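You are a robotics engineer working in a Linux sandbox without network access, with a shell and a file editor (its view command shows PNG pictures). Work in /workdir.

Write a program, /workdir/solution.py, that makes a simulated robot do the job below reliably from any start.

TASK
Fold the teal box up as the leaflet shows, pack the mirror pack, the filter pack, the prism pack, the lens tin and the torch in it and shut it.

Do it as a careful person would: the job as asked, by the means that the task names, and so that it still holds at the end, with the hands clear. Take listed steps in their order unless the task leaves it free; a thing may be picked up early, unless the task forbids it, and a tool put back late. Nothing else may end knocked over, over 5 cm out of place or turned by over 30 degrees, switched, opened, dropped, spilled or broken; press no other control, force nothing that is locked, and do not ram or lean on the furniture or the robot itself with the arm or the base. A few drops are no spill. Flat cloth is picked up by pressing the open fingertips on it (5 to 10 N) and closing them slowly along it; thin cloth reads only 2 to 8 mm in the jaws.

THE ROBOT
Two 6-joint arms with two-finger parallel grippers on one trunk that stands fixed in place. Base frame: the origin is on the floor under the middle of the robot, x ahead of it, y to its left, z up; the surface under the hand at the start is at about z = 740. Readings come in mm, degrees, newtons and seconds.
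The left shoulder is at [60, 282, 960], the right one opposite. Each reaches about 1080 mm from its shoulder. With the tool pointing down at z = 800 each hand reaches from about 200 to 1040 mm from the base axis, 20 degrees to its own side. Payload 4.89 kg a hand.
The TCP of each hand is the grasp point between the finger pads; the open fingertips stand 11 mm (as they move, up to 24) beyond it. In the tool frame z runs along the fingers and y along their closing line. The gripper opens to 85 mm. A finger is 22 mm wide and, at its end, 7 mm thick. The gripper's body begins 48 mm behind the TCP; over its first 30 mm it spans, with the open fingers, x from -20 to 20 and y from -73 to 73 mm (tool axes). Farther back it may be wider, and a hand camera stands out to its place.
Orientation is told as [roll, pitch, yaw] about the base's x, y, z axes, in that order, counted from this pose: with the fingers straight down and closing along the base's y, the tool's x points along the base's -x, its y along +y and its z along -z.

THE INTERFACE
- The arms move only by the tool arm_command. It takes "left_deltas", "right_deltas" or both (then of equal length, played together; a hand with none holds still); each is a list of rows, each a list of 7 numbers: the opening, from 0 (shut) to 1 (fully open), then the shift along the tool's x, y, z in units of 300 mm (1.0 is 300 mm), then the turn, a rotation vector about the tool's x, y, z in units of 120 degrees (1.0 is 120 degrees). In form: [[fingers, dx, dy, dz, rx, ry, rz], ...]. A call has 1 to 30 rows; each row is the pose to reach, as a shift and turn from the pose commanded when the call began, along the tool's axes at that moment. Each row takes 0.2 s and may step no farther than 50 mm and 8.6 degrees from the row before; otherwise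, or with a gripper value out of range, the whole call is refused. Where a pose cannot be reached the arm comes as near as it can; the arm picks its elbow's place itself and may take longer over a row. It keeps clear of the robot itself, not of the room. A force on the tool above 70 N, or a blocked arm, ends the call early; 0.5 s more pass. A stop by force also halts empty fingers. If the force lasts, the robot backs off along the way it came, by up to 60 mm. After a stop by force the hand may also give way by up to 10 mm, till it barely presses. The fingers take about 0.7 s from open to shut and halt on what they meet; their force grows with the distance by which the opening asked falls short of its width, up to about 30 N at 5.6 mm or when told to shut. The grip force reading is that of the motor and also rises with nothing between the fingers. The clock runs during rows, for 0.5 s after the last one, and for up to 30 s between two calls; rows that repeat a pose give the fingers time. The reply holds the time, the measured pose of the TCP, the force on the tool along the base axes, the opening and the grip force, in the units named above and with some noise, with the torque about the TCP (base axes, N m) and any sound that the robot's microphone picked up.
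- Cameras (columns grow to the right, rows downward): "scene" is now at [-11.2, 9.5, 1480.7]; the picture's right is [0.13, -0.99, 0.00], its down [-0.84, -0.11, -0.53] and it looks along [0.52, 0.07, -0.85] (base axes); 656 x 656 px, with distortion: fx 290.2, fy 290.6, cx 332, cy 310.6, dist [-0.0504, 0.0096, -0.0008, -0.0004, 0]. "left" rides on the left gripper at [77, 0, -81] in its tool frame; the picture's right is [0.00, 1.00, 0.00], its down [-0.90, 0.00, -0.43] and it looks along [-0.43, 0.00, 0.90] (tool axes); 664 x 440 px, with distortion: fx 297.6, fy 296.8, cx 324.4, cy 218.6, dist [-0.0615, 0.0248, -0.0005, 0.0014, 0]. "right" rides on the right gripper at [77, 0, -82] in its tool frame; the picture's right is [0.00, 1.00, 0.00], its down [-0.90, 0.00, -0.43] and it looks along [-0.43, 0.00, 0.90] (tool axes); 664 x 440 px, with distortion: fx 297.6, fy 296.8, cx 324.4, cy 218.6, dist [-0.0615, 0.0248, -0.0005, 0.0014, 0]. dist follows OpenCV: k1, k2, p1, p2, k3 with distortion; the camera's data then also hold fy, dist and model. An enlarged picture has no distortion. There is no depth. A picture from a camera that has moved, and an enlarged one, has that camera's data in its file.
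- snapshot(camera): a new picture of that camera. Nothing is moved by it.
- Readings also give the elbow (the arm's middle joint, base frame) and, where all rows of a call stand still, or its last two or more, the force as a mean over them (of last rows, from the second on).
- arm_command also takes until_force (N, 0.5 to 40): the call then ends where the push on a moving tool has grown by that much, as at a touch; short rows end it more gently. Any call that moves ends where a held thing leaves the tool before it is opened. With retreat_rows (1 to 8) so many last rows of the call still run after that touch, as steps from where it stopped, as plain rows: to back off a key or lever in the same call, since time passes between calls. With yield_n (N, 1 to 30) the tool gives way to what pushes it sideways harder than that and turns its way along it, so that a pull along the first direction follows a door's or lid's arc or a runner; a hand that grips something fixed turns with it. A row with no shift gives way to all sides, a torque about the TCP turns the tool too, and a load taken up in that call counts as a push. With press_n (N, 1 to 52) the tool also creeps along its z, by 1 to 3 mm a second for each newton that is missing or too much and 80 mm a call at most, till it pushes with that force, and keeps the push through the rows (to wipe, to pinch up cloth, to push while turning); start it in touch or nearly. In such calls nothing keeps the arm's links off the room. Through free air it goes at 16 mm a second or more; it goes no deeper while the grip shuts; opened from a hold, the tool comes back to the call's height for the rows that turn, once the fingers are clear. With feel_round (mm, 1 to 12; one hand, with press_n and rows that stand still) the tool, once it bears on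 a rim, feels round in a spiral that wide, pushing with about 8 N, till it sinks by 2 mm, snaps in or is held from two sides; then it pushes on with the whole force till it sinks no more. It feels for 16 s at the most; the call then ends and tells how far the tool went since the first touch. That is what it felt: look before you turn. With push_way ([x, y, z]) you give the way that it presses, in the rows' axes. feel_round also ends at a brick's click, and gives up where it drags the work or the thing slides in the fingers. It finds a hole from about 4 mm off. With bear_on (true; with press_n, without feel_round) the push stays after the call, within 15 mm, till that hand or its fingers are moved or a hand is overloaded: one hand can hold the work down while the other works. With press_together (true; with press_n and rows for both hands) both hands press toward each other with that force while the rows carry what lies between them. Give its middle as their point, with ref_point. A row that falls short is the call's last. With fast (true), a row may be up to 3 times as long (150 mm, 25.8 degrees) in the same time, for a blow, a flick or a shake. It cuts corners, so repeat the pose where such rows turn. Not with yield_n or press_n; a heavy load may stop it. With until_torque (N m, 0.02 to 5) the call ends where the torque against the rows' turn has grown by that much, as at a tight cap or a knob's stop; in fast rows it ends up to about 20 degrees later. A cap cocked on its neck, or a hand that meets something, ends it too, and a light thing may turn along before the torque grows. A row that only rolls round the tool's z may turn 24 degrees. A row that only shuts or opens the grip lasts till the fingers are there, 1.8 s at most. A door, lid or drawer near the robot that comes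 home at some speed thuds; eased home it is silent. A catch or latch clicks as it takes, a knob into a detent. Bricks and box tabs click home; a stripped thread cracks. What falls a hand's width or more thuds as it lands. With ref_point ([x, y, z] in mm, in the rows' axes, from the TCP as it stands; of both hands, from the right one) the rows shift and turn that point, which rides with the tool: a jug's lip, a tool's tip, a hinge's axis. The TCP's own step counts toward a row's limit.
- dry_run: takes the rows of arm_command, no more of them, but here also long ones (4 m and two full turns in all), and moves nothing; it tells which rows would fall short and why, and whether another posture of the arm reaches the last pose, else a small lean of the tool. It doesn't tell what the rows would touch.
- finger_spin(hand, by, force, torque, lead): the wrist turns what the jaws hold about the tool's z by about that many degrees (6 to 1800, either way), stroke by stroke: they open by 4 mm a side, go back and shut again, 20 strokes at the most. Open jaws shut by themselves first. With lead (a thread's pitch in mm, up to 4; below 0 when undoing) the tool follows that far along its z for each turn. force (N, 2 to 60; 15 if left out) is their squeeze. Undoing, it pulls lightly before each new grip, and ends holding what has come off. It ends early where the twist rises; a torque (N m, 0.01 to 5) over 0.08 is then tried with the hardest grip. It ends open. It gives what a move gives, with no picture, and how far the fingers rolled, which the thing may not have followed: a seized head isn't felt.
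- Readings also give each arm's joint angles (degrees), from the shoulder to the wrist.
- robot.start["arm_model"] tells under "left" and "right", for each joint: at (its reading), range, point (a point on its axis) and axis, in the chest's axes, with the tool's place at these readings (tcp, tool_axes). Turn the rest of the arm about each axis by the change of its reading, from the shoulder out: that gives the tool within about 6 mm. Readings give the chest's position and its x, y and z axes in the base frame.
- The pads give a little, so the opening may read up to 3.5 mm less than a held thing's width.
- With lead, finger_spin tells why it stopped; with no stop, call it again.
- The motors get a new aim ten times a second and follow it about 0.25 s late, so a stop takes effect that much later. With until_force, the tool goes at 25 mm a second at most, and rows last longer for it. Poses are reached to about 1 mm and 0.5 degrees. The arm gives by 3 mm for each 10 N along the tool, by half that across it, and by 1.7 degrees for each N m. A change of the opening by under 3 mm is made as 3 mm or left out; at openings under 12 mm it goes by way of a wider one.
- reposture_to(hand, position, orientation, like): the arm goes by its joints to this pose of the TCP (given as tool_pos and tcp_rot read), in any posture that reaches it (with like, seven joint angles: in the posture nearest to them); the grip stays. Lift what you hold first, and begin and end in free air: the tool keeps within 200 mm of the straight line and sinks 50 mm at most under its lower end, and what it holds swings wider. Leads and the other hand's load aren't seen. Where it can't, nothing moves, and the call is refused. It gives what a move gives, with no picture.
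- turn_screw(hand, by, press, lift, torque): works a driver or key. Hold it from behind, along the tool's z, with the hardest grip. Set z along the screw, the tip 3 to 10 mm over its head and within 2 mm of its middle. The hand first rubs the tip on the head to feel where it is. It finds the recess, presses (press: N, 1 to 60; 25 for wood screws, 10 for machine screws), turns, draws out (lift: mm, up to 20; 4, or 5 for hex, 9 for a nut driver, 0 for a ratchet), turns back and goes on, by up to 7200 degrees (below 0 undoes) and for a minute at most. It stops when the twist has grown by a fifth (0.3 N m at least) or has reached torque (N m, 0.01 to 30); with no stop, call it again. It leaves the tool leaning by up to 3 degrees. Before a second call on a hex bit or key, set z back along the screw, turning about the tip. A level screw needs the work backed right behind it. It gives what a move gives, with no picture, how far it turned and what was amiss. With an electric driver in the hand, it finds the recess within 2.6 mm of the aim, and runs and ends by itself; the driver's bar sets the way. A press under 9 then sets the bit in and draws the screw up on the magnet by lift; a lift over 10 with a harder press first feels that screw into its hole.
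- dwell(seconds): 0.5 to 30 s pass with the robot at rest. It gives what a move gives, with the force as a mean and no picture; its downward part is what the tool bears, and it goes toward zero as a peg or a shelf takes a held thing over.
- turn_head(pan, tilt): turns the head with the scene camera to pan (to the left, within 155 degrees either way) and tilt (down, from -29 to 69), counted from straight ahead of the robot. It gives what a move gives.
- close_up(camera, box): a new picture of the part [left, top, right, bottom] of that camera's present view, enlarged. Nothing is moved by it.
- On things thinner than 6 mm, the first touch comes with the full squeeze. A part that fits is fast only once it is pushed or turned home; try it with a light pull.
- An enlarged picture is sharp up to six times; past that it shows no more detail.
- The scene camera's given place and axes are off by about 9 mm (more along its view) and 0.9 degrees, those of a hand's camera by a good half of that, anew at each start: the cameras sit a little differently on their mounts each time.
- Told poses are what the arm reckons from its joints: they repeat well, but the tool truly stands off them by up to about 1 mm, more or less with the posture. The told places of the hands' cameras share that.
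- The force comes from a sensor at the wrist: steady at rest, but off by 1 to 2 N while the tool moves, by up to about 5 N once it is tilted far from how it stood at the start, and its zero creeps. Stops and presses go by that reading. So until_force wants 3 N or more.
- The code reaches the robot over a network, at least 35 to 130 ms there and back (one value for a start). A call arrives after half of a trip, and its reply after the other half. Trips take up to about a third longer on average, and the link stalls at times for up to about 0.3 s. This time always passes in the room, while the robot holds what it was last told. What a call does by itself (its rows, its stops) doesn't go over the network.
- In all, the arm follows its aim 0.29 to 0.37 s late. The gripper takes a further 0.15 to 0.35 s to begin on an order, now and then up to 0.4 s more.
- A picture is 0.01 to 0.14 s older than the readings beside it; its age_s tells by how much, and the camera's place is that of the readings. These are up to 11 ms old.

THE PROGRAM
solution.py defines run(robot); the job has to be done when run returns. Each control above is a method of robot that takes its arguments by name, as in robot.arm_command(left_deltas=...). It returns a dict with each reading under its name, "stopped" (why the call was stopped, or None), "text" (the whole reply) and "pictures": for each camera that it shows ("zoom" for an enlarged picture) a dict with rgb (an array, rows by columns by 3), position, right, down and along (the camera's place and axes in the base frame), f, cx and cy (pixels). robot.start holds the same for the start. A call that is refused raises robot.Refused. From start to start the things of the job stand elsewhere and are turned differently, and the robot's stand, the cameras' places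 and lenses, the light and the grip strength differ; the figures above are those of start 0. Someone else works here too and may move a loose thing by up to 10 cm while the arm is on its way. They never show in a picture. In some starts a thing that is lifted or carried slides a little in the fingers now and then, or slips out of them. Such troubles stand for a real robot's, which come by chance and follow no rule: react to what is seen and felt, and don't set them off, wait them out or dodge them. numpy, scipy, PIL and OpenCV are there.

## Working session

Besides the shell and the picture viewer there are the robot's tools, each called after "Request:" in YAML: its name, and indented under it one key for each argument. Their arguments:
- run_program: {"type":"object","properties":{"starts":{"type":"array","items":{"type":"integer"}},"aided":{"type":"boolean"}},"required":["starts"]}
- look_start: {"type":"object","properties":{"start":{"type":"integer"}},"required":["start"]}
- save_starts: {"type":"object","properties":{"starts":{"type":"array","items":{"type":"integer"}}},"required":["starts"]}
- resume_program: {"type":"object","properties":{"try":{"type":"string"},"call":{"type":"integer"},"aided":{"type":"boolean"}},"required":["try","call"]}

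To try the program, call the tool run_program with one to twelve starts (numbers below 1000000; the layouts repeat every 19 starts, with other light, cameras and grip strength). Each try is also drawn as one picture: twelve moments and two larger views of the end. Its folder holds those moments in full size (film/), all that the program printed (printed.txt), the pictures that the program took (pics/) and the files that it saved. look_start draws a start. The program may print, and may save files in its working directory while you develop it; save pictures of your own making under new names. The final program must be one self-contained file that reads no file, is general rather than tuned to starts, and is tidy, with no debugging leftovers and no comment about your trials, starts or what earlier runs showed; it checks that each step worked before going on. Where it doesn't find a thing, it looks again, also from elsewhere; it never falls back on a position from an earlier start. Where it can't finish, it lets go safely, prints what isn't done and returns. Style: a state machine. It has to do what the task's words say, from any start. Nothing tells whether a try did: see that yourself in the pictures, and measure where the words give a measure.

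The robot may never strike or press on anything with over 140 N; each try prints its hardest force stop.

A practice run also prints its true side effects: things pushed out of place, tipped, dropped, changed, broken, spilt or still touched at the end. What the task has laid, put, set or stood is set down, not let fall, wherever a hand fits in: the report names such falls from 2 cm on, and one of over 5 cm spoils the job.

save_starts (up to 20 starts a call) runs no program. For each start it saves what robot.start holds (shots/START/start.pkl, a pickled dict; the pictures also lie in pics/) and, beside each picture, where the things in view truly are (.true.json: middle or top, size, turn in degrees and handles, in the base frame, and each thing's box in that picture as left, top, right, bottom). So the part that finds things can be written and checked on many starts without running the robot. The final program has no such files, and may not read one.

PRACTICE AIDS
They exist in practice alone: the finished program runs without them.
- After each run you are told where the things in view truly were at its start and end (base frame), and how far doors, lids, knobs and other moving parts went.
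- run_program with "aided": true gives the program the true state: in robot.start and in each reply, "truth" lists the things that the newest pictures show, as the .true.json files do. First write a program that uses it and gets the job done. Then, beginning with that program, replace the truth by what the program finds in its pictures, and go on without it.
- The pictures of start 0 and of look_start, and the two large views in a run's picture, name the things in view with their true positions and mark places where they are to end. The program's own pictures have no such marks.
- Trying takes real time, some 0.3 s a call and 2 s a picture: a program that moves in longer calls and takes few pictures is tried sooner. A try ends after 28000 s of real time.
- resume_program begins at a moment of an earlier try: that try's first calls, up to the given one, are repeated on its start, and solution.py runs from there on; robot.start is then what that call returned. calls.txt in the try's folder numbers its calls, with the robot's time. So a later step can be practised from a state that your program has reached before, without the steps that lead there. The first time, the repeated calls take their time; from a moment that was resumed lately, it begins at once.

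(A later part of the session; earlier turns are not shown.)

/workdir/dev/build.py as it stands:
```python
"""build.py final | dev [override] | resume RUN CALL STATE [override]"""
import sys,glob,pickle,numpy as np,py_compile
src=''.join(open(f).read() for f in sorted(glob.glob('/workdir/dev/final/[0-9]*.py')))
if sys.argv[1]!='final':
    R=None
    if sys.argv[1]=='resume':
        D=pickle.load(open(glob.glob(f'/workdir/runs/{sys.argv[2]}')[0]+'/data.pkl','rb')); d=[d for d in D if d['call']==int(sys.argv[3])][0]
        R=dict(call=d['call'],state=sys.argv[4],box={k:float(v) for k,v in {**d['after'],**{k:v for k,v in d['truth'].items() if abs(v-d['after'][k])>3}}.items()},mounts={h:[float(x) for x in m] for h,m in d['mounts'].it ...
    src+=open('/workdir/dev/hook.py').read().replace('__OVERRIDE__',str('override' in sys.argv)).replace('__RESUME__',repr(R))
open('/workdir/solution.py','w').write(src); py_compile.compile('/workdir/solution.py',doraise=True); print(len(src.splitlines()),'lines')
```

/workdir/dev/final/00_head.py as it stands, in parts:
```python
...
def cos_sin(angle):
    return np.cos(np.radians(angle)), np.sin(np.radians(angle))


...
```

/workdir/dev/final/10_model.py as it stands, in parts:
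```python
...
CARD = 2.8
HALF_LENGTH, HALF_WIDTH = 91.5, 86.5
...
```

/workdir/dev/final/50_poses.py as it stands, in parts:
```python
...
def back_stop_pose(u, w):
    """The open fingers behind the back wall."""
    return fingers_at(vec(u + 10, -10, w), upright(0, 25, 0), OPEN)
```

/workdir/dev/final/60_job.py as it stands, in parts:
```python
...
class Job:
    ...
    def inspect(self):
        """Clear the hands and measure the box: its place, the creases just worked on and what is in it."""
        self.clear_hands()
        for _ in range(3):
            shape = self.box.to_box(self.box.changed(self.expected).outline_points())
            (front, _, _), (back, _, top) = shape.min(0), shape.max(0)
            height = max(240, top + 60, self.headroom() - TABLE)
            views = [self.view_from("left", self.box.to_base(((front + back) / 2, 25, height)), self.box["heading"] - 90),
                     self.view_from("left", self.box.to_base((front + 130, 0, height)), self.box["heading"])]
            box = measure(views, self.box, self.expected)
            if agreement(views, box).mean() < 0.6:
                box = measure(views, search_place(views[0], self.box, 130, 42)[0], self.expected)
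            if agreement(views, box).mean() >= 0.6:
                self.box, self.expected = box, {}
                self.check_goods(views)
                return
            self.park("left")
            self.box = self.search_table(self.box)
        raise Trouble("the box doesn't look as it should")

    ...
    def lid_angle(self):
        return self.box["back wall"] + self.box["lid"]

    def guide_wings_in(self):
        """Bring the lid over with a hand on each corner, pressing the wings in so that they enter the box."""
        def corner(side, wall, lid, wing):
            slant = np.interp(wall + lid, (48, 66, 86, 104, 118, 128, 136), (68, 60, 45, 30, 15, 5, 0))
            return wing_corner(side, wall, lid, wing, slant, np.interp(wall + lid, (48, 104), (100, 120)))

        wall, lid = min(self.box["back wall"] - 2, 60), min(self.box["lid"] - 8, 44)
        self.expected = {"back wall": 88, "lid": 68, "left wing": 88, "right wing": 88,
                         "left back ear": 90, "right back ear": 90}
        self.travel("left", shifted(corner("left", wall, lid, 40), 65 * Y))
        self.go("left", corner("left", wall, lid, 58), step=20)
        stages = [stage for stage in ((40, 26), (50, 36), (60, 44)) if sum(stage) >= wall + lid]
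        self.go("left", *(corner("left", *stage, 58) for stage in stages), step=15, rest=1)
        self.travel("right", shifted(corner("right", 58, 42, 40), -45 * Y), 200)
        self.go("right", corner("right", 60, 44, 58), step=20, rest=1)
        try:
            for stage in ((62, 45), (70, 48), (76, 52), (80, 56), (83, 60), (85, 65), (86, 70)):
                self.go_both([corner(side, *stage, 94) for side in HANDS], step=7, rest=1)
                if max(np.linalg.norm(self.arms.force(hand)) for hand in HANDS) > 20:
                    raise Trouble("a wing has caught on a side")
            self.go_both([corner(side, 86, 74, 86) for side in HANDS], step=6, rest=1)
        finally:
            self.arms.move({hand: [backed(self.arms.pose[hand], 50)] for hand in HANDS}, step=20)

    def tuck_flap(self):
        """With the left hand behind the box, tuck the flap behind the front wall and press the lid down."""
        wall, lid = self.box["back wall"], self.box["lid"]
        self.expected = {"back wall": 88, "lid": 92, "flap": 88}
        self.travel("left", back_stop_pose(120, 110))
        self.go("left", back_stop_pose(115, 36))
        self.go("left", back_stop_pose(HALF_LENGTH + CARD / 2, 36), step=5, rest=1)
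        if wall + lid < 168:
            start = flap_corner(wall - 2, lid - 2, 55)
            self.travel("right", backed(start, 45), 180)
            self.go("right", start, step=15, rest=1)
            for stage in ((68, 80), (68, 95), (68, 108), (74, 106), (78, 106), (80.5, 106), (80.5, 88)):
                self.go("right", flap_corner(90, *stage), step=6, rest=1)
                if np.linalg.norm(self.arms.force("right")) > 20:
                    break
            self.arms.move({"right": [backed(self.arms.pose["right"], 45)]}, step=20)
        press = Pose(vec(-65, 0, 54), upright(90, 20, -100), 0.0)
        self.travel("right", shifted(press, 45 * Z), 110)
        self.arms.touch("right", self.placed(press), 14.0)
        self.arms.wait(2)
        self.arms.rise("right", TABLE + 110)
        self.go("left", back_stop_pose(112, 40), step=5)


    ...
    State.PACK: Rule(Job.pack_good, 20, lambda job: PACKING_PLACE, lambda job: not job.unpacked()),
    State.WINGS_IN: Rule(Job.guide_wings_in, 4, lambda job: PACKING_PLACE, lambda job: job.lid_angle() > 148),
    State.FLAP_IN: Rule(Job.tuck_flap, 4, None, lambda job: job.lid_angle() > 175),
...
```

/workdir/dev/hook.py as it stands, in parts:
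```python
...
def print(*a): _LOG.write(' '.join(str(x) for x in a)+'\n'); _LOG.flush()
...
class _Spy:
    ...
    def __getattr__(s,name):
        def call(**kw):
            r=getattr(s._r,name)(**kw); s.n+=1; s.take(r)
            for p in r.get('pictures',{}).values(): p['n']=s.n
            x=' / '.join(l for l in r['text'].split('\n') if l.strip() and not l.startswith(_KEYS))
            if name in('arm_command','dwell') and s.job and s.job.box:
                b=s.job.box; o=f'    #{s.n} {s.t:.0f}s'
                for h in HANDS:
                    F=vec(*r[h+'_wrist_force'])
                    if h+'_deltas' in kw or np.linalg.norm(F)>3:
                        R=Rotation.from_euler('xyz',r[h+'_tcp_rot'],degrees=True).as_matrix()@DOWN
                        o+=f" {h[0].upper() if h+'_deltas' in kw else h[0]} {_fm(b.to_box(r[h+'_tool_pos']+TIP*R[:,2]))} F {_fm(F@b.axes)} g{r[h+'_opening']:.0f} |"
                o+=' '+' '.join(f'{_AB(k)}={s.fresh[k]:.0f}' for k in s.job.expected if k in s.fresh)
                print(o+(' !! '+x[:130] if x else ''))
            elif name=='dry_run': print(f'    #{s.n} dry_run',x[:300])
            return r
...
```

View /tmp/m.png

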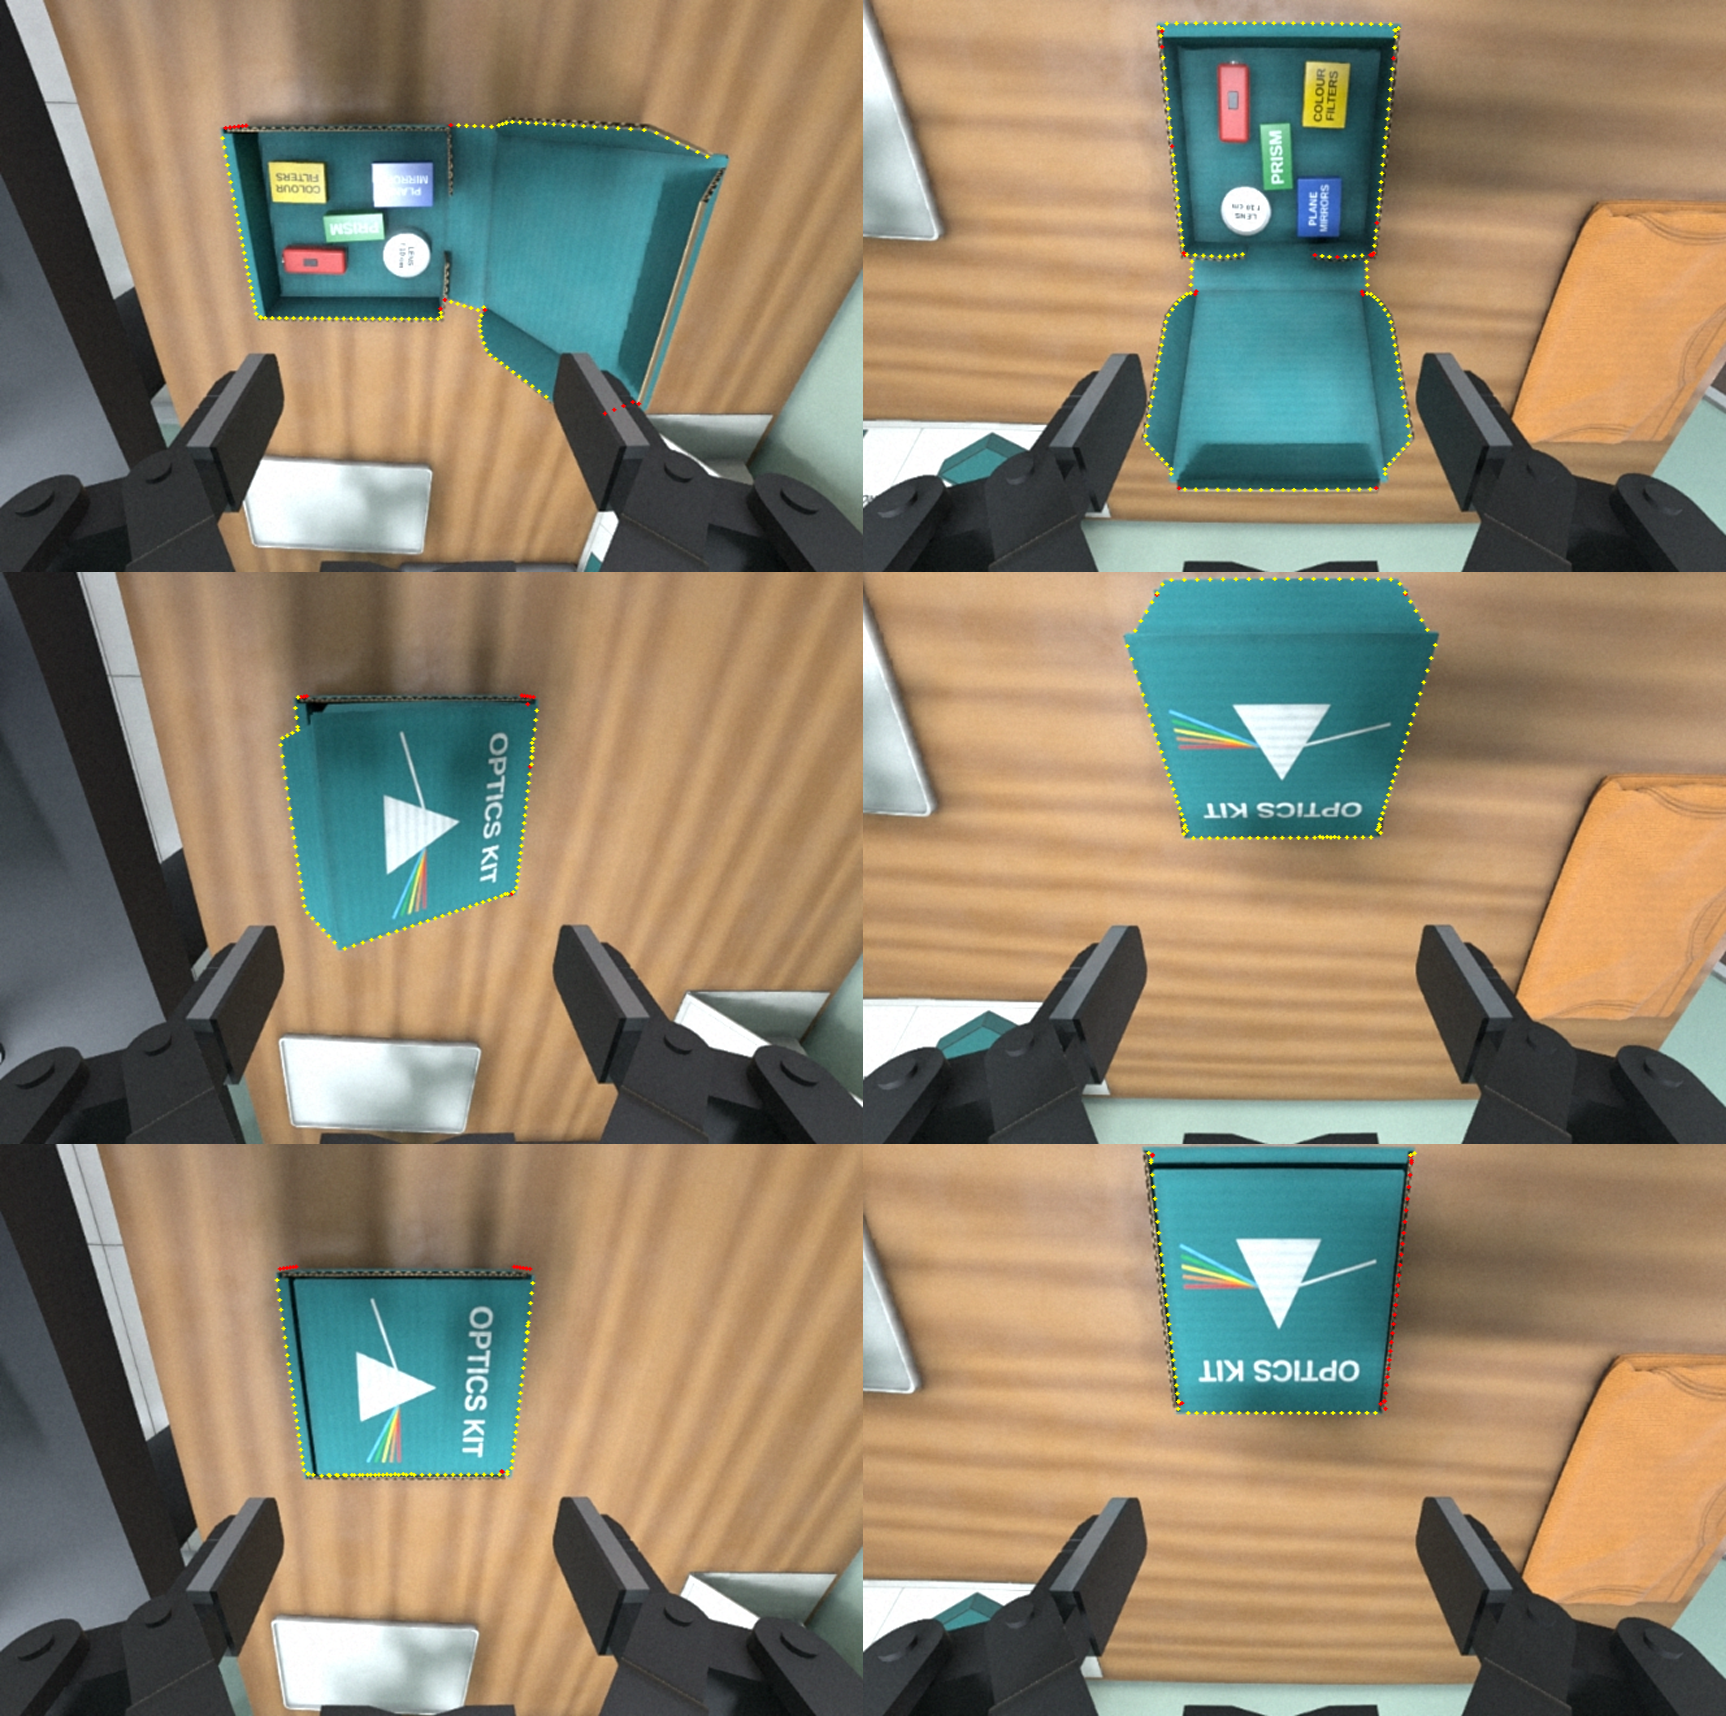

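```bash
cd /workdir && cat > dev/ed.py <<'EOF'
def sub(f,a,b,n=1):
    s=open(f).read(); assert s.count(a)>=1,(f,a[:60]); open(f,'w').write(s.replace(a,b,n))
def cut(f,a,b,new):
    s=open(f).read(); i=s.index(a); j=s.index(b,i); open(f,'w').write(s[:i]+new+s[j:])
HD,MO,V,G,A,P,J=(f'/workdir/dev/final/{n}.py' for n in '00_head 10_model 20_vision 30_goods 40_arms 50_poses 60_job'.split()); H='/workdir/dev/hook.py'
EOF
python3 - <<'EOF'
exec(open('/workdir/dev/ed.py').read())
sub(J,'''"left wing": 88, "right wing": 88,
                         "left back ear": 90, "right back ear": 90}''','''"left wing": 88, "right wing": 88}''')
sub(J,'"back wall": 88, "lid": 68,','"back wall": 88, "lid": 64,')
sub(J,"job.lid_angle() > 148","job.lid_angle() > 138")
sub(J,"(front + 130, 0, height)","(front + 115, 0, height)")
sub(J,"back_stop_pose(HALF_LENGTH + CARD / 2, 36)","back_stop_pose(HALF_LENGTH + CARD / 2 + 36 * cos_sin(wall)[0] + 1, 36)")
sub(H,"                print(o+(' !! '","                o+=f\" @{s.T.get('x',0):.0f},{s.T.get('y',0):.0f}\"\n                print(o+(' !! '")
EOF
cat > dev/sum.sh <<'EOF'
#!/bin/bash
# sum.sh RUNNO : troubles and sequence of each start
for d in /workdir/runs/$1_start*; do echo "--- $(basename $d)"; f=$d/log.txt
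grep "^== " $f | awk '{print $2}' | uniq -c | awk '{printf "%s%s ", $2, ($1>1?"x"$1:"")}'; echo
grep -nE "^[a-zA-Z_]+: |OFF|Trace|Error|left the tool|thud|SIDE" $f | grep -vE "OFF (lfe|rfe|lbe|rbe|,)+ " | sed -e 's/cpu[0-9.]* //' | cut -c1-${2:-170} | head -${3:-12}; tail -1 $f | cut -c1-100; done
EOF
chmod +x dev/sum.sh; python3 dev/build.py dev
```

```text
1478 lines
```

Request:
run_program:
  starts: [18,11,16,5,2,10]
  aided: true

```text
start 18: the program ran to its end; ended at 1121 s after 503 calls; force stops 0; side effects: none; picture: runs/043_start18/film.png
truly, at the start (base frame, mm): teal box middle [517.0, 192.0, 741.0], turned 34.0 degrees; mirror pack middle [340.0, -156.0, 753.0], turned 75.0 degrees; teal box inside top [516.0, 193.0, 743.0], turned 34.0 degrees; filter pack middle [364.0, -69.0, 752.0], turned 75.0 degrees; prism pack middle [422.0, -178.0, 755.0], turned 75.0 degrees; lens tin middle [446.0, -91.0, 753.0], turned 75.0 degrees; torch middle [516.0, -157.0, 753.0], turned 75.0 degrees; blue cloth middle [661.0, -408.0, 766.0], its own corners [[783.0, -405.0, 745.0], [675.0, -445.0, 745.0], [540.0, -435.0, 764.0], [673.0, -415.0, 792.0]], 20% lying open; grey tray middle [685.0, -435.0, 752.0], turned -180.0 degrees; teal box right side middle [608.0, 254.0, 741.0], turned to 0.0 degrees (shut 90.0, open 0.0); teal box back wall middle [451.0, 287.0, 741.0], turned to -0.0 degrees (shut 90.0, open 0.0); teal box left side middle [425.0, 129.0, 741.0], turned to 0.0 degrees (shut 90.0, open 0.0); teal box front wall middle [582.0, 96.0, 741.0], turned to -0.0 degrees (shut 90.0, open 0.0); teal box right back ear middle [543.0, 349.0, 741.0], turned to 0.0 degrees (shut 90.0, open 0.0); teal box wall top middle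 [597.0, 74.0, 741.0], turned to -0.0 degrees (shut 90.0, open 0.0); kit box leaflet middle [939.0, -206.0, 873.0], turned -91.0 degrees
truly, at the end (base frame, mm): teal box middle [440.0, 296.0, 741.0], turned -88.0 degrees; teal box inside top [441.0, 296.0, 743.0], turned -88.0 degrees; cream goods tray middle [434.0, -135.0, 746.0], turned 75.0 degrees; teal box left lid wing middle [440.0, 378.0, 771.0], turned to 87.7 degrees (shut 90.0, open 0.0); teal box left side middle [436.0, 382.0, 766.0], turned to 89.6 degrees (shut 90.0, open 0.0); teal box lid middle [446.0, 296.0, 790.0], turned to 92.1 degrees (shut 90.0, open 0.0); teal box right side middle [443.0, 209.0, 766.0], turned to 89.2 degrees (shut 90.0, open 0.0); teal box right lid wing middle [447.0, 213.0, 771.0], turned to 87.7 degrees (shut 90.0, open 0.0); orange t-shirt middle [695.0, 655.0, 746.0], its own corners (two of the hem, then the upper outer ends) [[861.0, 779.0, 742.0], [528.0, 779.0, 742.0], [626.0, 676.0, 745.0], [763.0, 672.0, 745.0]], the middle of its top edge [695.0, 755.0, 746.0], 49% lying open; teal box wall top middle [351.0, 292.0, 790.0], turned to 88.8 degrees (shut 90.0, open 0.0); teal box back wall middle [532.0, 299.0, 766.0], turned to 87.9 degrees (shut 90.0, open 0.0); teal box lid flap middle [359.0, 292.0, 770.0], turned to 87.7 degrees (shut 90.0, open 0.0); teal box inner wall middle [355.0, 292.0, 766.0], turned to 90.4 degrees (shut 90.0, open 0.0); teal box front wall middle [348.0, 292.0, 766.0], turned to 89.4 degrees (shut 90.0, open 0.0)
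truly, parts that move: teal box right side turns from 90 (shut) to 0 (open) degrees: 0 at the start, 0 to 146.5 on the way, 89.2 at the end; teal box back wall turns from 90 (shut) to 0 (open) degrees: -0 at the start, -0.5 to 90.5 on the way, 87.9 at the end; teal box left side turns from 90 (shut) to 0 (open) degrees: 0 at the start, 0 to 146.9 on the way, 89.6 at the end; teal box front wall turns from 90 (shut) to 0 (open) degrees: -0 at the start, -0 to 90.8 on the way, 89.4 at the end; teal box right back ear turns from 90 (shut) to 0 (open) degrees: 0 at the start, -27.9 to 146.1 on the way, 89.4 at the end; teal box wall top turns from 90 (shut) to 0 (open) degrees: -0 at the start, -0 to 97.8 on the way, 88.8 at the end; teal box left front ear turns from 90 (shut) to 0 (open) degrees: -0 at the start, -28.9 to 135.6 on the way, 89.6 at the end; teal box right front ear turns from 90 (shut) to 0 (open) degrees: -0 at the start, -27.9 to 136.8 on the way, 89.6 at the end
 The box is packed and shut.

start 11: the program ran to its end; ended at 627 s after 268 calls; force stops 0; side effects: none; picture: runs/043_start11/film.png
truly, at the start (base frame, mm): teal box middle [548.0, 189.0, 741.0], turned -24.0 degrees; mirror pack middle [521.0, -119.0, 753.0], turned -83.0 degrees; teal box inside top [549.0, 191.0, 743.0], turned -24.0 degrees; filter pack middle [532.0, -208.0, 752.0], turned -83.0 degrees; prism pack middle [437.0, -128.0, 755.0], turned -83.0 degrees; lens tin middle [447.0, -218.0, 753.0], turned -83.0 degrees; torch middle [357.0, -183.0, 753.0], turned -83.0 degrees; teal box right side middle [649.0, 144.0, 741.0], turned to 0.0 degrees (shut 90.0, open 0.0); teal box back wall middle [596.0, 295.0, 741.0], turned to -0.0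 degrees (shut 90.0, open 0.0); teal box right back ear middle [696.0, 249.0, 741.0], turned to 0.0 degrees (shut 90.0, open 0.0); teal box front wall middle [501.0, 84.0, 741.0], turned to -0.0 degrees (shut 90.0, open 0.0); teal box right front ear middle [601.0, 37.0, 741.0], turned to -0.0 degrees (shut 90.0, open 0.0); blue cloth middle [661.0, -409.0, 766.0], its own corners [[783.0, -405.0, 745.0], [675.0, -445.0, 745.0], [540.0, -435.0, 764.0], [673.0, -415.0, 792.0]], 20% lying open; teal box left side middle [447.0, 235.0, 741.0], turned to 0.0 degrees (shut 90.0, open 0.0); teal box wall top middle [489.0, 59.0, 741.0], turned to -0.0 degrees (shut 90.0, open 0.0); cream goods tray middle [442.0, -173.0, 746.0], turned -83.0 degrees
truly, at the end (base frame, mm): teal box middle [514.0, 288.0, 742.0], turned -90.0 degrees; mirror pack middle [521.0, -119.0, 753.0], turned -83.0 degrees; teal box inside top [516.0, 288.0, 743.0], turned -90.0 degrees; filter pack middle [532.0, -208.0, 752.0], turned -83.0 degrees; prism pack middle [437.0, -128.0, 755.0], turned -83.0 degrees; lens tin middle [447.0, -218.0, 753.0], turned -83.0 degrees; torch middle [357.0, -183.0, 753.0], turned -83.0 degrees; cream goods tray middle [442.0, -173.0, 746.0], turned -83.0 degrees; teal box left side middle [514.0, 376.0, 766.0], turned to 87.4 degrees (shut 90.0, open 0.0); teal box inner wall middle [416.0, 288.0, 793.0], turned to 54.2 degrees (shut 90.0, open 0.0); teal box left back ear middle [605.0, 349.0, 767.0], turned to 84.4 degrees (shut 90.0, open 0.0); teal box right side middle [514.0, 201.0, 766.0], turned to 87.0 degrees (shut 90.0, open 0.0); teal box wall top middle [393.0, 288.0, 782.0], turned to 54.8 degrees (shut 90.0, open 0.0); orange t-shirt middle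 [695.0, 655.0, 746.0], its own corners (two of the hem, then the upper outer ends) [[861.0, 779.0, 742.0], [529.0, 779.0, 742.0], [626.0, 676.0, 745.0], [764.0, 671.0, 745.0]], the middle of its top edge [695.0, 755.0, 746.0], 49% lying open; teal box front wall middle [407.0, 288.0, 760.0], turned to 51.0 degrees (shut 90.0, open 0.0); teal box right front ear middle [423.0, 230.0, 767.0], turned to 84.8 degrees (shut 90.0, open 0.0)
truly, parts that move: teal box right side turns from 90 (shut) to 0 (open) degrees: 0 at the start, 0 to 146.4 on the way, 87 at the end; teal box back wall turns from 90 (shut) to 0 (open) degrees: -0 at the start, -0.3 to 0.3 on the way, -0 at the end; teal box right back ear turns from 90 (shut) to 0 (open) degrees: 0 at the start, -27.9 to 147 on the way, 87.4 at the end; teal box front wall turns from 90 (shut) to 0 (open) degrees: -0 at the start, -0 to 91.2 on the way, 51 at the end; teal box right front ear turns from 90 (shut) to 0 (open) degrees: -0 at the start, -27.9 to 136.9 on the way, 84.8 at the end; teal box left side turns from 90 (shut) to 0 (open) degrees: 0 at the start, 0 to 147 on the way, 87.4 at the end; teal box wall top turns from 90 (shut) to 0 (open) degrees: -0 at the start, -0 to 97.4 on the way, 54.8 at the end; teal box inner wall turns from 90 (shut) to 0 (open) degrees: 0 at the start, 0 to 98.6 on the way, 54.2 at the end
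 Not done: rolling the front wall in and locking its tabs; lifting the lid; raising the back wall; folding the wings; folding the flap; packing the goods; guiding the wings into the box; tucking the fl

start 16: the program ran to its end; ended at 1633 s after 831 calls; force stops 0; side effects: none; picture: runs/043_start16/film.png
truly, at the start (base frame, mm): teal box middle [508.0, 238.0, 741.0], turned 24.0 degrees; mirror pack middle [302.0, -56.0, 753.0], turned -9.0 degrees; teal box inside top [507.0, 239.0, 743.0], turned 24.0 degrees; filter pack middle [391.0, -70.0, 752.0], turned -9.0 degrees; prism pack middle [289.0, -140.0, 755.0], turned -9.0 degrees; lens tin middle [378.0, -154.0, 753.0], turned -9.0 degrees; torch middle [320.0, -231.0, 753.0], turned -9.0 degrees; teal box right side middle [609.0, 284.0, 741.0], turned to 0.0 degrees (shut 90.0, open 0.0); teal box right front ear middle [657.0, 176.0, 741.0], turned to -0.0 degrees (shut 90.0, open 0.0); teal box front wall middle [555.0, 132.0, 741.0], turned to -0.0 degrees (shut 90.0, open 0.0); teal box wall top middle [567.0, 107.0, 741.0], turned to -0.0 degrees (shut 90.0, open 0.0); teal box inner wall middle [578.0, 83.0, 741.0], turned to 0.0 degrees (shut 90.0, open 0.0); teal box right back ear middle [561.0, 388.0, 741.0], turned to 0.0 degrees (shut 90.0, open 0.0); teal box back wall middle [460.0, 343.0, 741.0], turned to -0.0 degrees (shut 90.0, open 0.0); blue cloth middle [611.0, -359.0, 766.0], its own corners [[733.0, -355.0, 745.0], [625.0, -395.0, 745.0], [490.0, -385.0, 764.0], [623.0, -365.0, 792.0]], 20% lying open; teal box left side middle [407.0, 192.0, 741.0], turned to 0.0 degrees (shut 90.0, open 0.0)
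truly, at the end (base frame, mm): teal box middle [449.0, 294.0, 741.0], turned -89.0 degrees; mirror pack middle [503.0, 156.0, 749.0], turned 1.0 degrees; teal box inside top [451.0, 294.0, 743.0], turned -89.0 degrees; filter pack middle [391.0, -70.0, 752.0], turned -9.0 degrees; prism pack middle [289.0, -140.0, 755.0], turned -9.0 degrees; lens tin middle [378.0, -154.0, 753.0], turned -9.0 degrees; torch middle [320.0, -231.0, 753.0], turned -9.0 degrees; cream goods tray middle [333.0, -147.0, 746.0], turned -9.0 degrees; teal box left lid wing middle [611.0, 386.0, 855.0], turned to 70.7 degrees (shut 90.0, open 0.0); teal box left side middle [447.0, 380.0, 766.0], turned to 89.8 degrees (shut 90.0, open 0.0); teal box left back ear middle [538.0, 356.0, 766.0], turned to 85.2 degrees (shut 90.0, open 0.0); orange t-shirt middle [645.0, 705.0, 746.0], its own corners (two of the hem, then the upper outer ends) [[811.0, 829.0, 742.0], [479.0, 829.0, 742.0], [576.0, 726.0, 745.0], [714.0, 721.0, 745.0]], the middle of its top edge [645.0, 805.0, 746.0], 49% lying open; teal box right side middle [451.0, 207.0, 766.0], turned to 89.8 degrees (shut 90.0, open 0.0); teal box wall top middle [361.0, 292.0, 790.0], turned to 88.1 degrees (shut 90.0, open 0.0); teal box right lid wing middle [615.0, 209.0, 854.0], turned to 69.3 degrees (shut 90.0, open 0.0); teal box lid middle [626.0, 298.0, 842.0], turned to 22.9 degrees (shut 90.0, open 0.0)
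truly, parts that move: teal box right side turns from 90 (shut) to 0 (open) degrees: 0 at the start, 0 to 148 on the way, 89.8 at the end; teal box right front ear turns from 90 (shut) to 0 (open) degrees: -0 at the start, -33.8 to 134.1 on the way, 89.6 at the end; teal box front wall turns from 90 (shut) to 0 (open) degrees: -0 at the start, -0 to 90.8 on the way, 89.4 at the end; teal box wall top turns from 90 (shut) to 0 (open) degrees: -0 at the start, -0 to 97.7 on the way, 88.1 at the end; teal box inner wall turns from 90 (shut) to 0 (open) degrees: 0 at the start, 0 to 99.7 on the way, 91.1 at the end; teal box right back ear turns from 90 (shut) to 0 (open) degrees: 0 at the start, -33.7 to 145.9 on the way, 86.7 at the end; teal box back wall turns from 90 (shut) to 0 (open) degrees: -0 at the start, -0.7 to 44.5 on the way, 35 at the end; teal box left side turns from 90 (shut) to 0 (open) degrees: 0 at the start, 0 to 148.3 on the way, 89.8 at the end
 Not done: packing the goods; guiding the wings into the box; tucking the flap in and shutting the lid

start 5: the program ran to its end; ended at 151 s after 78 calls; force stops 0; side effects: none; picture: runs/043_start5/film.png
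truly, at the start (base frame, mm): teal box middle [512.0, 309.0, 741.0], turned -51.0 degrees; mirror pack middle [486.0, 62.0, 753.0], turned -20.0 degrees; teal box inside top [513.0, 310.0, 743.0], turned -51.0 degrees; filter pack middle [571.0, 32.0, 752.0], turned -20.0 degrees; prism pack middle [458.0, -18.0, 755.0], turned -20.0 degrees; lens tin middle [543.0, -49.0, 753.0], turned -20.0 degrees; torch middle [472.0, -113.0, 753.0], turned -20.0 degrees; teal box back wall middle [601.0, 382.0, 741.0], turned to -0.0 degrees (shut 90.0, open 0.0); cream goods tray middle [500.0, -33.0, 746.0], turned -20.0 degrees; teal box left back ear middle [531.0, 467.0, 741.0], turned to 0.0 degrees (shut 90.0, open 0.0); teal box left side middle [442.0, 394.0, 741.0], turned to 0.0 degrees (shut 90.0, open 0.0); teal box right back ear middle [671.0, 296.0, 741.0], turned to 0.0 degrees (shut 90.0, open 0.0); teal box lid middle [687.0, 452.0, 741.0], turned to 0.0 degrees (shut 90.0, open 0.0); blue cloth middle [711.0, -309.0, 766.0], its own corners [[833.0, -305.0, 745.0], [725.0, -345.0, 745.0], [590.0, -335.0, 764.0], [723.0, -315.0, 792.0]], 20% lying open; teal box right side middle [582.0, 223.0, 741.0], turned to 0.0 degrees (shut 90.0, open 0.0); teal box left lid wing middle [626.0, 532.0, 741.0], turned to 0.0 degrees (shut 90.0, open 0.0)
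truly, at the end (base frame, mm): teal box middle [512.0, 309.0, 741.0], turned -51.0 degrees; mirror pack middle [486.0, 62.0, 753.0], turned -20.0 degrees; teal box inside top [513.0, 310.0, 743.0], turned -51.0 degrees; filter pack middle [571.0, 32.0, 752.0], turned -20.0 degrees; prism pack middle [458.0, -18.0, 755.0], turned -20.0 degrees; lens tin middle [543.0, -49.0, 753.0], turned -20.0 degrees; torch middle [472.0, -113.0, 753.0], turned -20.0 degrees; cream goods tray middle [500.0, -33.0, 746.0], turned -20.0 degrees; teal box left back ear middle [531.0, 467.0, 741.0], turned to 0.0 degrees (shut 90.0, open 0.0); teal box left side middle [442.0, 394.0, 741.0], turned to 0.0 degrees (shut 90.0, open 0.0); teal box left lid wing middle [626.0, 532.0, 741.0], turned to 0.0 degrees (shut 90.0, open 0.0); teal box right front ear middle [491.0, 149.0, 741.0], turned to -0.0 degrees (shut 90.0, open 0.0); teal box back wall middle [601.0, 382.0, 741.0], turned to -0.0 degrees (shut 90.0, open 0.0); teal box lid middle [687.0, 452.0, 741.0], turned to 0.0 degrees (shut 90.0, open 0.0); teal box inner wall middle [380.0, 201.0, 741.0], turned to 0.0 degrees (shut 90.0, open 0.0); teal box left front ear middle [351.0, 320.0, 741.0], turned to -0.0 degrees (shut 90.0, open 0.0)
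truly, parts that move: teal box back wall turns from 90 (shut) to 0 (open) degrees: -0 at the start, -0 to -0 on the way, -0 at the end; teal box left back ear turns from 90 (shut) to 0 (open) degrees: 0 at the start, 0 to 0 on the way, 0 at the end; teal box left side turns from 90 (shut) to 0 (open) degrees: 0 at the start, 0 to 0 on the way, 0 at the end; teal box right back ear turns from 90 (shut) to 0 (open) degrees: 0 at the start, 0 to 0 on the way, 0 at the end; teal box lid turns from 90 (shut) to 0 (open) degrees: 0 at the start, 0 to 0 on the way, 0 at the end; teal box right side turns from 90 (shut) to 0 (open) degrees: 0 at the start, 0 to 0 on the way, 0 at the end; teal box left lid wing turns from 90 (shut) to 0 (open) degrees: 0 at the start, 0 to 0 on the way, 0 at the end; teal box right front ear turns from 90 (shut) to 0 (open) degrees: -0 at the start, -0 to -0 on the way, -0 at the end
 Not done: finding the blank; raising the first side; raising the second side; folding the ears in; raising the front wall; rolling the front wall in and locking its tabs; lifting the lid; raising the

start 2: the program ran to its end; ended at 584 s after 254 calls; force stops 0; side effects: none; picture: runs/043_start2/film.png
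truly, at the start (base frame, mm): teal box middle [455.0, 183.0, 741.0], turned -108.0 degrees; mirror pack middle [342.0, -103.0, 753.0], turned 82.0 degrees; teal box inside top [457.0, 182.0, 743.0], turned -108.0 degrees; filter pack middle [354.0, -14.0, 752.0], turned 82.0 degrees; prism pack middle [426.0, -115.0, 755.0], turned 82.0 degrees; lens tin middle [439.0, -26.0, 753.0], turned 82.0 degrees; torch middle [517.0, -82.0, 753.0], turned 82.0 degrees; teal box left back ear middle [599.0, 252.0, 741.0], turned to 0.0 degrees (shut 90.0, open 0.0); teal box left lid wing middle [705.0, 207.0, 741.0], turned to 0.0 degrees (shut 90.0, open 0.0); blue cloth middle [661.0, -308.0, 766.0], its own corners [[783.0, -305.0, 745.0], [675.0, -345.0, 745.0], [540.0, -335.0, 764.0], [673.0, -315.0, 792.0]], 20% lying open; teal box back wall middle [566.0, 147.0, 741.0], turned to -0.0 degrees (shut 90.0, open 0.0); teal box lid middle [671.0, 113.0, 741.0], turned to 0.0 degrees (shut 90.0, open 0.0); teal box left side middle [490.0, 288.0, 741.0], turned to 0.0 degrees (shut 90.0, open 0.0); grey tray middle [685.0, -335.0, 752.0], turned -180.0 degrees; teal box lid flap middle [771.0, 80.0, 741.0], turned to 0.0 degrees (shut 90.0, open 0.0); teal box right lid wing middle [642.0, 16.0, 741.0], turned to 0.0 degrees (shut 90.0, open 0.0)
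truly, at the end (base frame, mm): teal box middle [516.0, 291.0, 741.0], turned -90.0 degrees; mirror pack middle [342.0, -103.0, 753.0], turned 82.0 degrees; teal box inside top [518.0, 291.0, 743.0], turned -90.0 degrees; filter pack middle [354.0, -14.0, 752.0], turned 82.0 degrees; prism pack middle [426.0, -115.0, 755.0], turned 82.0 degrees; lens tin middle [439.0, -26.0, 753.0], turned 82.0 degrees; torch middle [517.0, -82.0, 753.0], turned 82.0 degrees; cream goods tray middle [432.0, -70.0, 746.0], turned 82.0 degrees; teal box left side middle [516.0, 378.0, 766.0], turned to 87.8 degrees (shut 90.0, open 0.0); teal box inner wall middle [417.0, 291.0, 797.0], turned to 43.3 degrees (shut 90.0, open 0.0); teal box left back ear middle [606.0, 352.0, 766.0], turned to 86.3 degrees (shut 90.0, open 0.0); teal box right side middle [517.0, 203.0, 766.0], turned to 86.2 degrees (shut 90.0, open 0.0); teal box wall top middle [395.0, 291.0, 782.0], turned to 56.6 degrees (shut 90.0, open 0.0); teal box front wall middle [409.0, 291.0, 760.0], turned to 50.6 degrees (shut 90.0, open 0.0); teal box right front ear middle [425.0, 232.0, 767.0], turned to 84.2 degrees (shut 90.0, open 0.0); orange t-shirt middle [695.0, 755.0, 746.0], its own corners (two of the hem, then the upper outer ends) [[861.0, 879.0, 742.0], [528.0, 879.0, 742.0], [626.0, 776.0, 745.0], [763.0, 772.0, 745.0]], the middle of its top edge [695.0, 855.0, 746.0], 49% lying open
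truly, parts that move: teal box left back ear turns from 90 (shut) to 0 (open) degrees: 0 at the start, -32.8 to 145.3 on the way, 86.3 at the end; teal box left lid wing turns from 90 (shut) to 0 (open) degrees: 0 at the start, 0 to 0 on the way, 0 at the end; teal box back wall turns from 90 (shut) to 0 (open) degrees: -0 at the start, -0.1 to 0.2 on the way, -0 at the end; teal box lid turns from 90 (shut) to 0 (open) degrees: 0 at the start, -0.1 to 0 on the way, 0 at the end; teal box left side turns from 90 (shut) to 0 (open) degrees: 0 at the start, 0 to 147.8 on the way, 87.8 at the end; teal box lid flap turns from 90 (shut) to 0 (open) degrees: 0 at the start, 0 to 0 on the way, 0 at the end; teal box right lid wing turns from 90 (shut) to 0 (open) degrees: 0 at the start, 0 to 0.1 on the way, 0.1 at the end; teal box right back ear turns from 90 (shut) to 0 (open) degrees: 0 at the start, -25.2 to 145.7 on the way, 86.6 at the end
 Not done: rolling the front wall in and locking its tabs; lifting the lid; raising the back wall; folding the wings; folding the flap; packing the goods; guiding the wings into the box; tucking the fl

start 10: the program ran to its end; ended at 1240 s after 547 calls; force stops 0; side effects: none; picture: runs/043_start10/film.png
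truly, at the start (base frame, mm): teal box middle [405.0, 253.0, 741.0], turned -77.0 degrees; mirror pack middle [489.0, 39.0, 753.0], turned -89.0 degrees; teal box inside top [407.0, 253.0, 743.0], turned -77.0 degrees; filter pack middle [489.0, -51.0, 752.0], turned -89.0 degrees; prism pack middle [404.0, 38.0, 755.0], turned -89.0 degrees; lens tin middle [404.0, -52.0, 753.0], turned -89.0 degrees; torch middle [319.0, -8.0, 753.0], turned -89.0 degrees; blue cloth middle [661.0, -309.0, 766.0], its own corners [[783.0, -305.0, 745.0], [675.0, -345.0, 745.0], [540.0, -335.0, 764.0], [673.0, -315.0, 792.0]], 20% lying open; kit box leaflet middle [935.0, -115.0, 873.0], turned -90.0 degrees; cream goods tray middle [404.0, -7.0, 746.0], turned -89.0 degrees; teal box right back ear middle [542.0, 171.0, 741.0], turned to 0.0 degrees (shut 90.0, open 0.0); teal box left lid wing middle [606.0, 403.0, 741.0], turned to 0.0 degrees (shut 90.0, open 0.0); teal box right lid wing middle [651.0, 206.0, 741.0], turned to 0.0 degrees (shut 90.0, open 0.0); grey tray middle [685.0, -335.0, 752.0], turned 180.0 degrees; teal box lid flap middle [729.0, 328.0, 741.0], turned to 0.0 degrees (shut 90.0, open 0.0); teal box lid middle [625.0, 304.0, 741.0], turned to 0.0 degrees (shut 90.0, open 0.0)
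truly, at the end (base frame, mm): teal box middle [440.0, 296.0, 741.0], turned -89.0 degrees; teal box inside top [442.0, 296.0, 743.0], turned -89.0 degrees; cream goods tray middle [404.0, -7.0, 746.0], turned -89.0 degrees; teal box left lid wing middle [443.0, 379.0, 771.0], turned to 87.7 degrees (shut 90.0, open 0.0); teal box left side middle [439.0, 383.0, 766.0], turned to 89.5 degrees (shut 90.0, open 0.0); teal box lid middle [447.0, 296.0, 789.0], turned to 92.7 degrees (shut 90.0, open 0.0); teal box right side middle [442.0, 209.0, 766.0], turned to 89.4 degrees (shut 90.0, open 0.0); teal box right lid wing middle [445.0, 213.0, 771.0], turned to 87.7 degrees (shut 90.0, open 0.0); teal box wall top middle [352.0, 294.0, 790.0], turned to 89.4 degrees (shut 90.0, open 0.0); teal box back wall middle [533.0, 297.0, 766.0], turned to 87.4 degrees (shut 90.0, open 0.0); teal box lid flap middle [360.0, 295.0, 769.0], turned to 86.9 degrees (shut 90.0, open 0.0); teal box inner wall middle [355.0, 294.0, 766.0], turned to 89.8 degrees (shut 90.0, open 0.0); teal box front wall middle [348.0, 294.0, 766.0], turned to 89.4 degrees (shut 90.0, open 0.0); orange t-shirt middle [695.0, 755.0, 746.0], its own corners (two of the hem, then the upper outer ends) [[861.0, 879.0, 742.0], [529.0, 879.0, 742.0], [626.0, 776.0, 745.0], [764.0, 771.0, 745.0]], the middle of its top edge [695.0, 855.0, 746.0], 49% lying open; blue cloth middle [661.0, -309.0, 766.0], its own corners [[783.0, -305.0, 745.0], [675.0, -345.0, 745.0], [540.0, -335.0, 764.0], [673.0, -315.0, 792.0]], 20% lying open; grey tray middle [685.0, -335.0, 752.0], turned 180.0 degrees
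truly, parts that move: teal box right back ear turns from 90 (shut) to 0 (open) degrees: 0 at the start, -27.1 to 146.3 on the way, 89.4 at the end; teal box left lid wing turns from 90 (shut) to 0 (open) degrees: 0 at the start, 0 to 128.2 on the way, 87.7 at the end; teal box right lid wing turns from 90 (shut) to 0 (open) degrees: 0 at the start, 0 to 126.7 on the way, 87.7 at the end; teal box lid flap turns from 90 (shut) to 0 (open) degrees: 0 at the start, 0 to 121 on the way, 86.9 at the end; teal box lid turns from 90 (shut) to 0 (open) degrees: 0 at the start, -0.2 to 92.7 on the way, 92.7 at the end; teal box right side turns from 90 (shut) to 0 (open) degrees: 0 at the start, 0 to 145.8 on the way, 89.4 at the end; teal box right front ear turns from 90 (shut) to 0 (open) degrees: -0 at the start, -27.2 to 135.1 on the way, 89.6 at the end; teal box left back ear turns from 90 (shut) to 0 (open) degrees: 0 at the start, -28.5 to 143.3 on the way, 89.4 at the end
 The box is packed and shut.
```

```bash
cd /workdir; dev/sum.sh 043 150 8
```

```text
--- 043_start10
find_blank raise_first_side slide_box raise_second_side fold_earsx2 raise_front_wall roll_front_wallx2 slide_box lift_lid raise_back_wall fold_wingx2 fold_flap pack_goodx7 guide_wings_in tuck_flap parkx2 
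156:  INSPECT #159 415s x=520.0(-1.0) y=292.4(-0.6) heading=0.3(-0.7) fw=39.5(+2.0) wt=31.1(-17.2) iw=18.2(+17.4) lfe=85.6(+2.8) rfe=84.8(+2.8) agree 
163:roll_front_wall: the box is not where it was
170:  INSPECT #172 443s x=520.5(-0.5) y=293.4(-0.6) heading=0.3(+0.3) fw=36.9(-0.6) wt=32.5(-15.8) iw=19.1(+18.3) ls=87.1(-0.3) lfe=85.2(+2.4) rs=86.9
338:pack_good: the fingers don't get round the mirror pack
569:  INSPECT #545 1235s x=439.3(-0.7) y=296.9(+0.9) heading=0.8(-0.2) bw=86.1(-1.3) lid=92.2(-0.5) flap=69.8(-17.1) agree 86.8,69.9 OFF flap ['filt',
The box is packed and shut.
--- 043_start11
find_blank raise_first_side slide_box raise_second_side slide_box fold_earsx2 raise_front_wall roll_front_wallx4 slide_box parkx2 
205:  INSPECT #206 502s x=518.7(-1.3) y=289.4(-0.6) heading=0.2(+0.2) fw=51.1(-0.1) wt=31.7(-23.3) iw=18.0(-36.4) ls=86.1(-1.3) lfe=82.2(-3.0) rs=83.5
206:inspect: a pose is out of reach
220:roll_front_wall: the box is not where it was
234:roll_front_wall: the box is not where it was
248:roll_front_wall: the box is not where it was
Not done: rolling the front wall in and locking its tabs; lifting the lid; raising the back wall; fo
--- 043_start16
find_blank raise_first_side slide_box raise_second_side fold_earsx2 raise_front_wall roll_front_wall slide_box lift_lid raise_back_wall fold_wingx2 fold_flap pack_goodx20 parkx2 
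46:  INSPECT #49 106s x=508.0(-0.0) y=236.6(-2.4) heading=114.1(+0.1) rs=87.7(-0.1) rfe=-16.9(-0.9) rbe=-16.5(-0.5) agree 97.4,98.0 OFF y  
112:  INSPECT #115 275s x=518.0(-0.0) y=285.7(-2.3) heading=0.1(+0.1) rs=84.8(+0.1) rfe=79.4(-0.1) rbe=88.7(+1.9) agree 90.5,94.9 OFF y  
164:  INSPECT #167 420s x=520.3(-0.7) y=287.1(-0.9) heading=0.4(-0.6) fw=50.0(-1.5) wt=32.4(-9.9) iw=18.4(+12.3) lfe=84.6(+0.0) rfe=85.2(+0.6) agree 9
181:    #183 451s l 35.9,29.5,6.7 F -6.2,-2.0,31.2 g0 | R -88.2,-10.0,10.7 F 1.5,1.0,-0.1 g9 | fw=90 wt=81 iw=100 lfe=90 rfe=90 ls=90 @521,288 !! hear
254:  INSPECT #257 617s x=446.2(-0.8) y=290.0(-2.0) heading=1.2(+0.2) bw=44.5(+0.4) lid=23.4(-0.3) lw=0.3(-0.2) agree 90.0,82.4 OFF y  
343:pack_good: the box is not where it was
370:pack_good: the box is not where it was
397:pack_good: the box is not where it was
Not done: packing the goods; guiding the wings into the box; tucking the flap in and shutting the li
--- 043_start18
find_blank raise_first_side slide_box raise_second_side fold_earsx2 raise_front_wall roll_front_wall slide_box lift_lid raise_back_wall fold_wingx2 fold_flap pack_goodx5 guide_wings_in tuck_flap parkx2 
161:  INSPECT #164 422s x=519.8(-0.2) y=288.8(-0.2) heading=0.7(-0.3) fw=52.3(+0.7) wt=32.5(-11.6) iw=16.1(+12.7) lfe=87.3(+2.3) rfe=87.6(+2.6) agree 
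178:    #180 456s l 36.5,30.7,6.8 F -4.2,-0.7,28.7 g0 | R -88.0,-10.5,10.4 F 1.4,1.1,-0.3 g10 | fw=90 wt=80 iw=100 lfe=90 rfe=90 ls=90 @521,289 !! hea
The box is packed and shut.
--- 043_start2
find_blank raise_first_side slide_box raise_second_side fold_earsx2 raise_front_wall roll_front_wallx2 slide_box roll_front_wallx2 parkx2 
157:  INSPECT #160 404s x=520.8(-1.2) y=291.9(-0.1) heading=0.1(+0.1) fw=50.8(-0.4) wt=32.7(-12.3) iw=15.9(+14.4) lfe=87.1(+2.0) rfe=86.7(+2.3) agree 
168:    #170 428s l 32.0,31.5,6.9 F -5.9,-2.4,31.3 g0 | R -79.1,-9.1,35.8 F -1.7,1.6,2.8 g36 | fw=88 wt=98 iw=19 lfe=90 rfe=90 ls=90 @522,292 !! stopp
191:  INSPECT #192 465s x=524.6(+0.6) y=290.3(-1.7) heading=-0.1(-0.1) fw=50.8(-0.1) wt=32.7(-24.0) iw=15.9(-27.5) ls=85.8(-2.1) lfe=87.1(+1.5) rs=83.
192:inspect: a pose is out of reach
206:roll_front_wall: the box is not where it was
233:roll_front_wall: the box is not where it was
247:roll_front_wall: the box is not where it was
Not done: rolling the front wall in and locking its tabs; lifting the lid; raising the back wall; fo
--- 043_start5
find_blankx4 parkx2 
15:find_blank: the views of the blank don't agree
32:find_blank: the views of the blank don't agree
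49:find_blank: the views of the blank don't agree
66:find_blank: the views of the blank don't agree
Not done: finding the blank; raising the first side; raising the second side; folding the ears in; r
```

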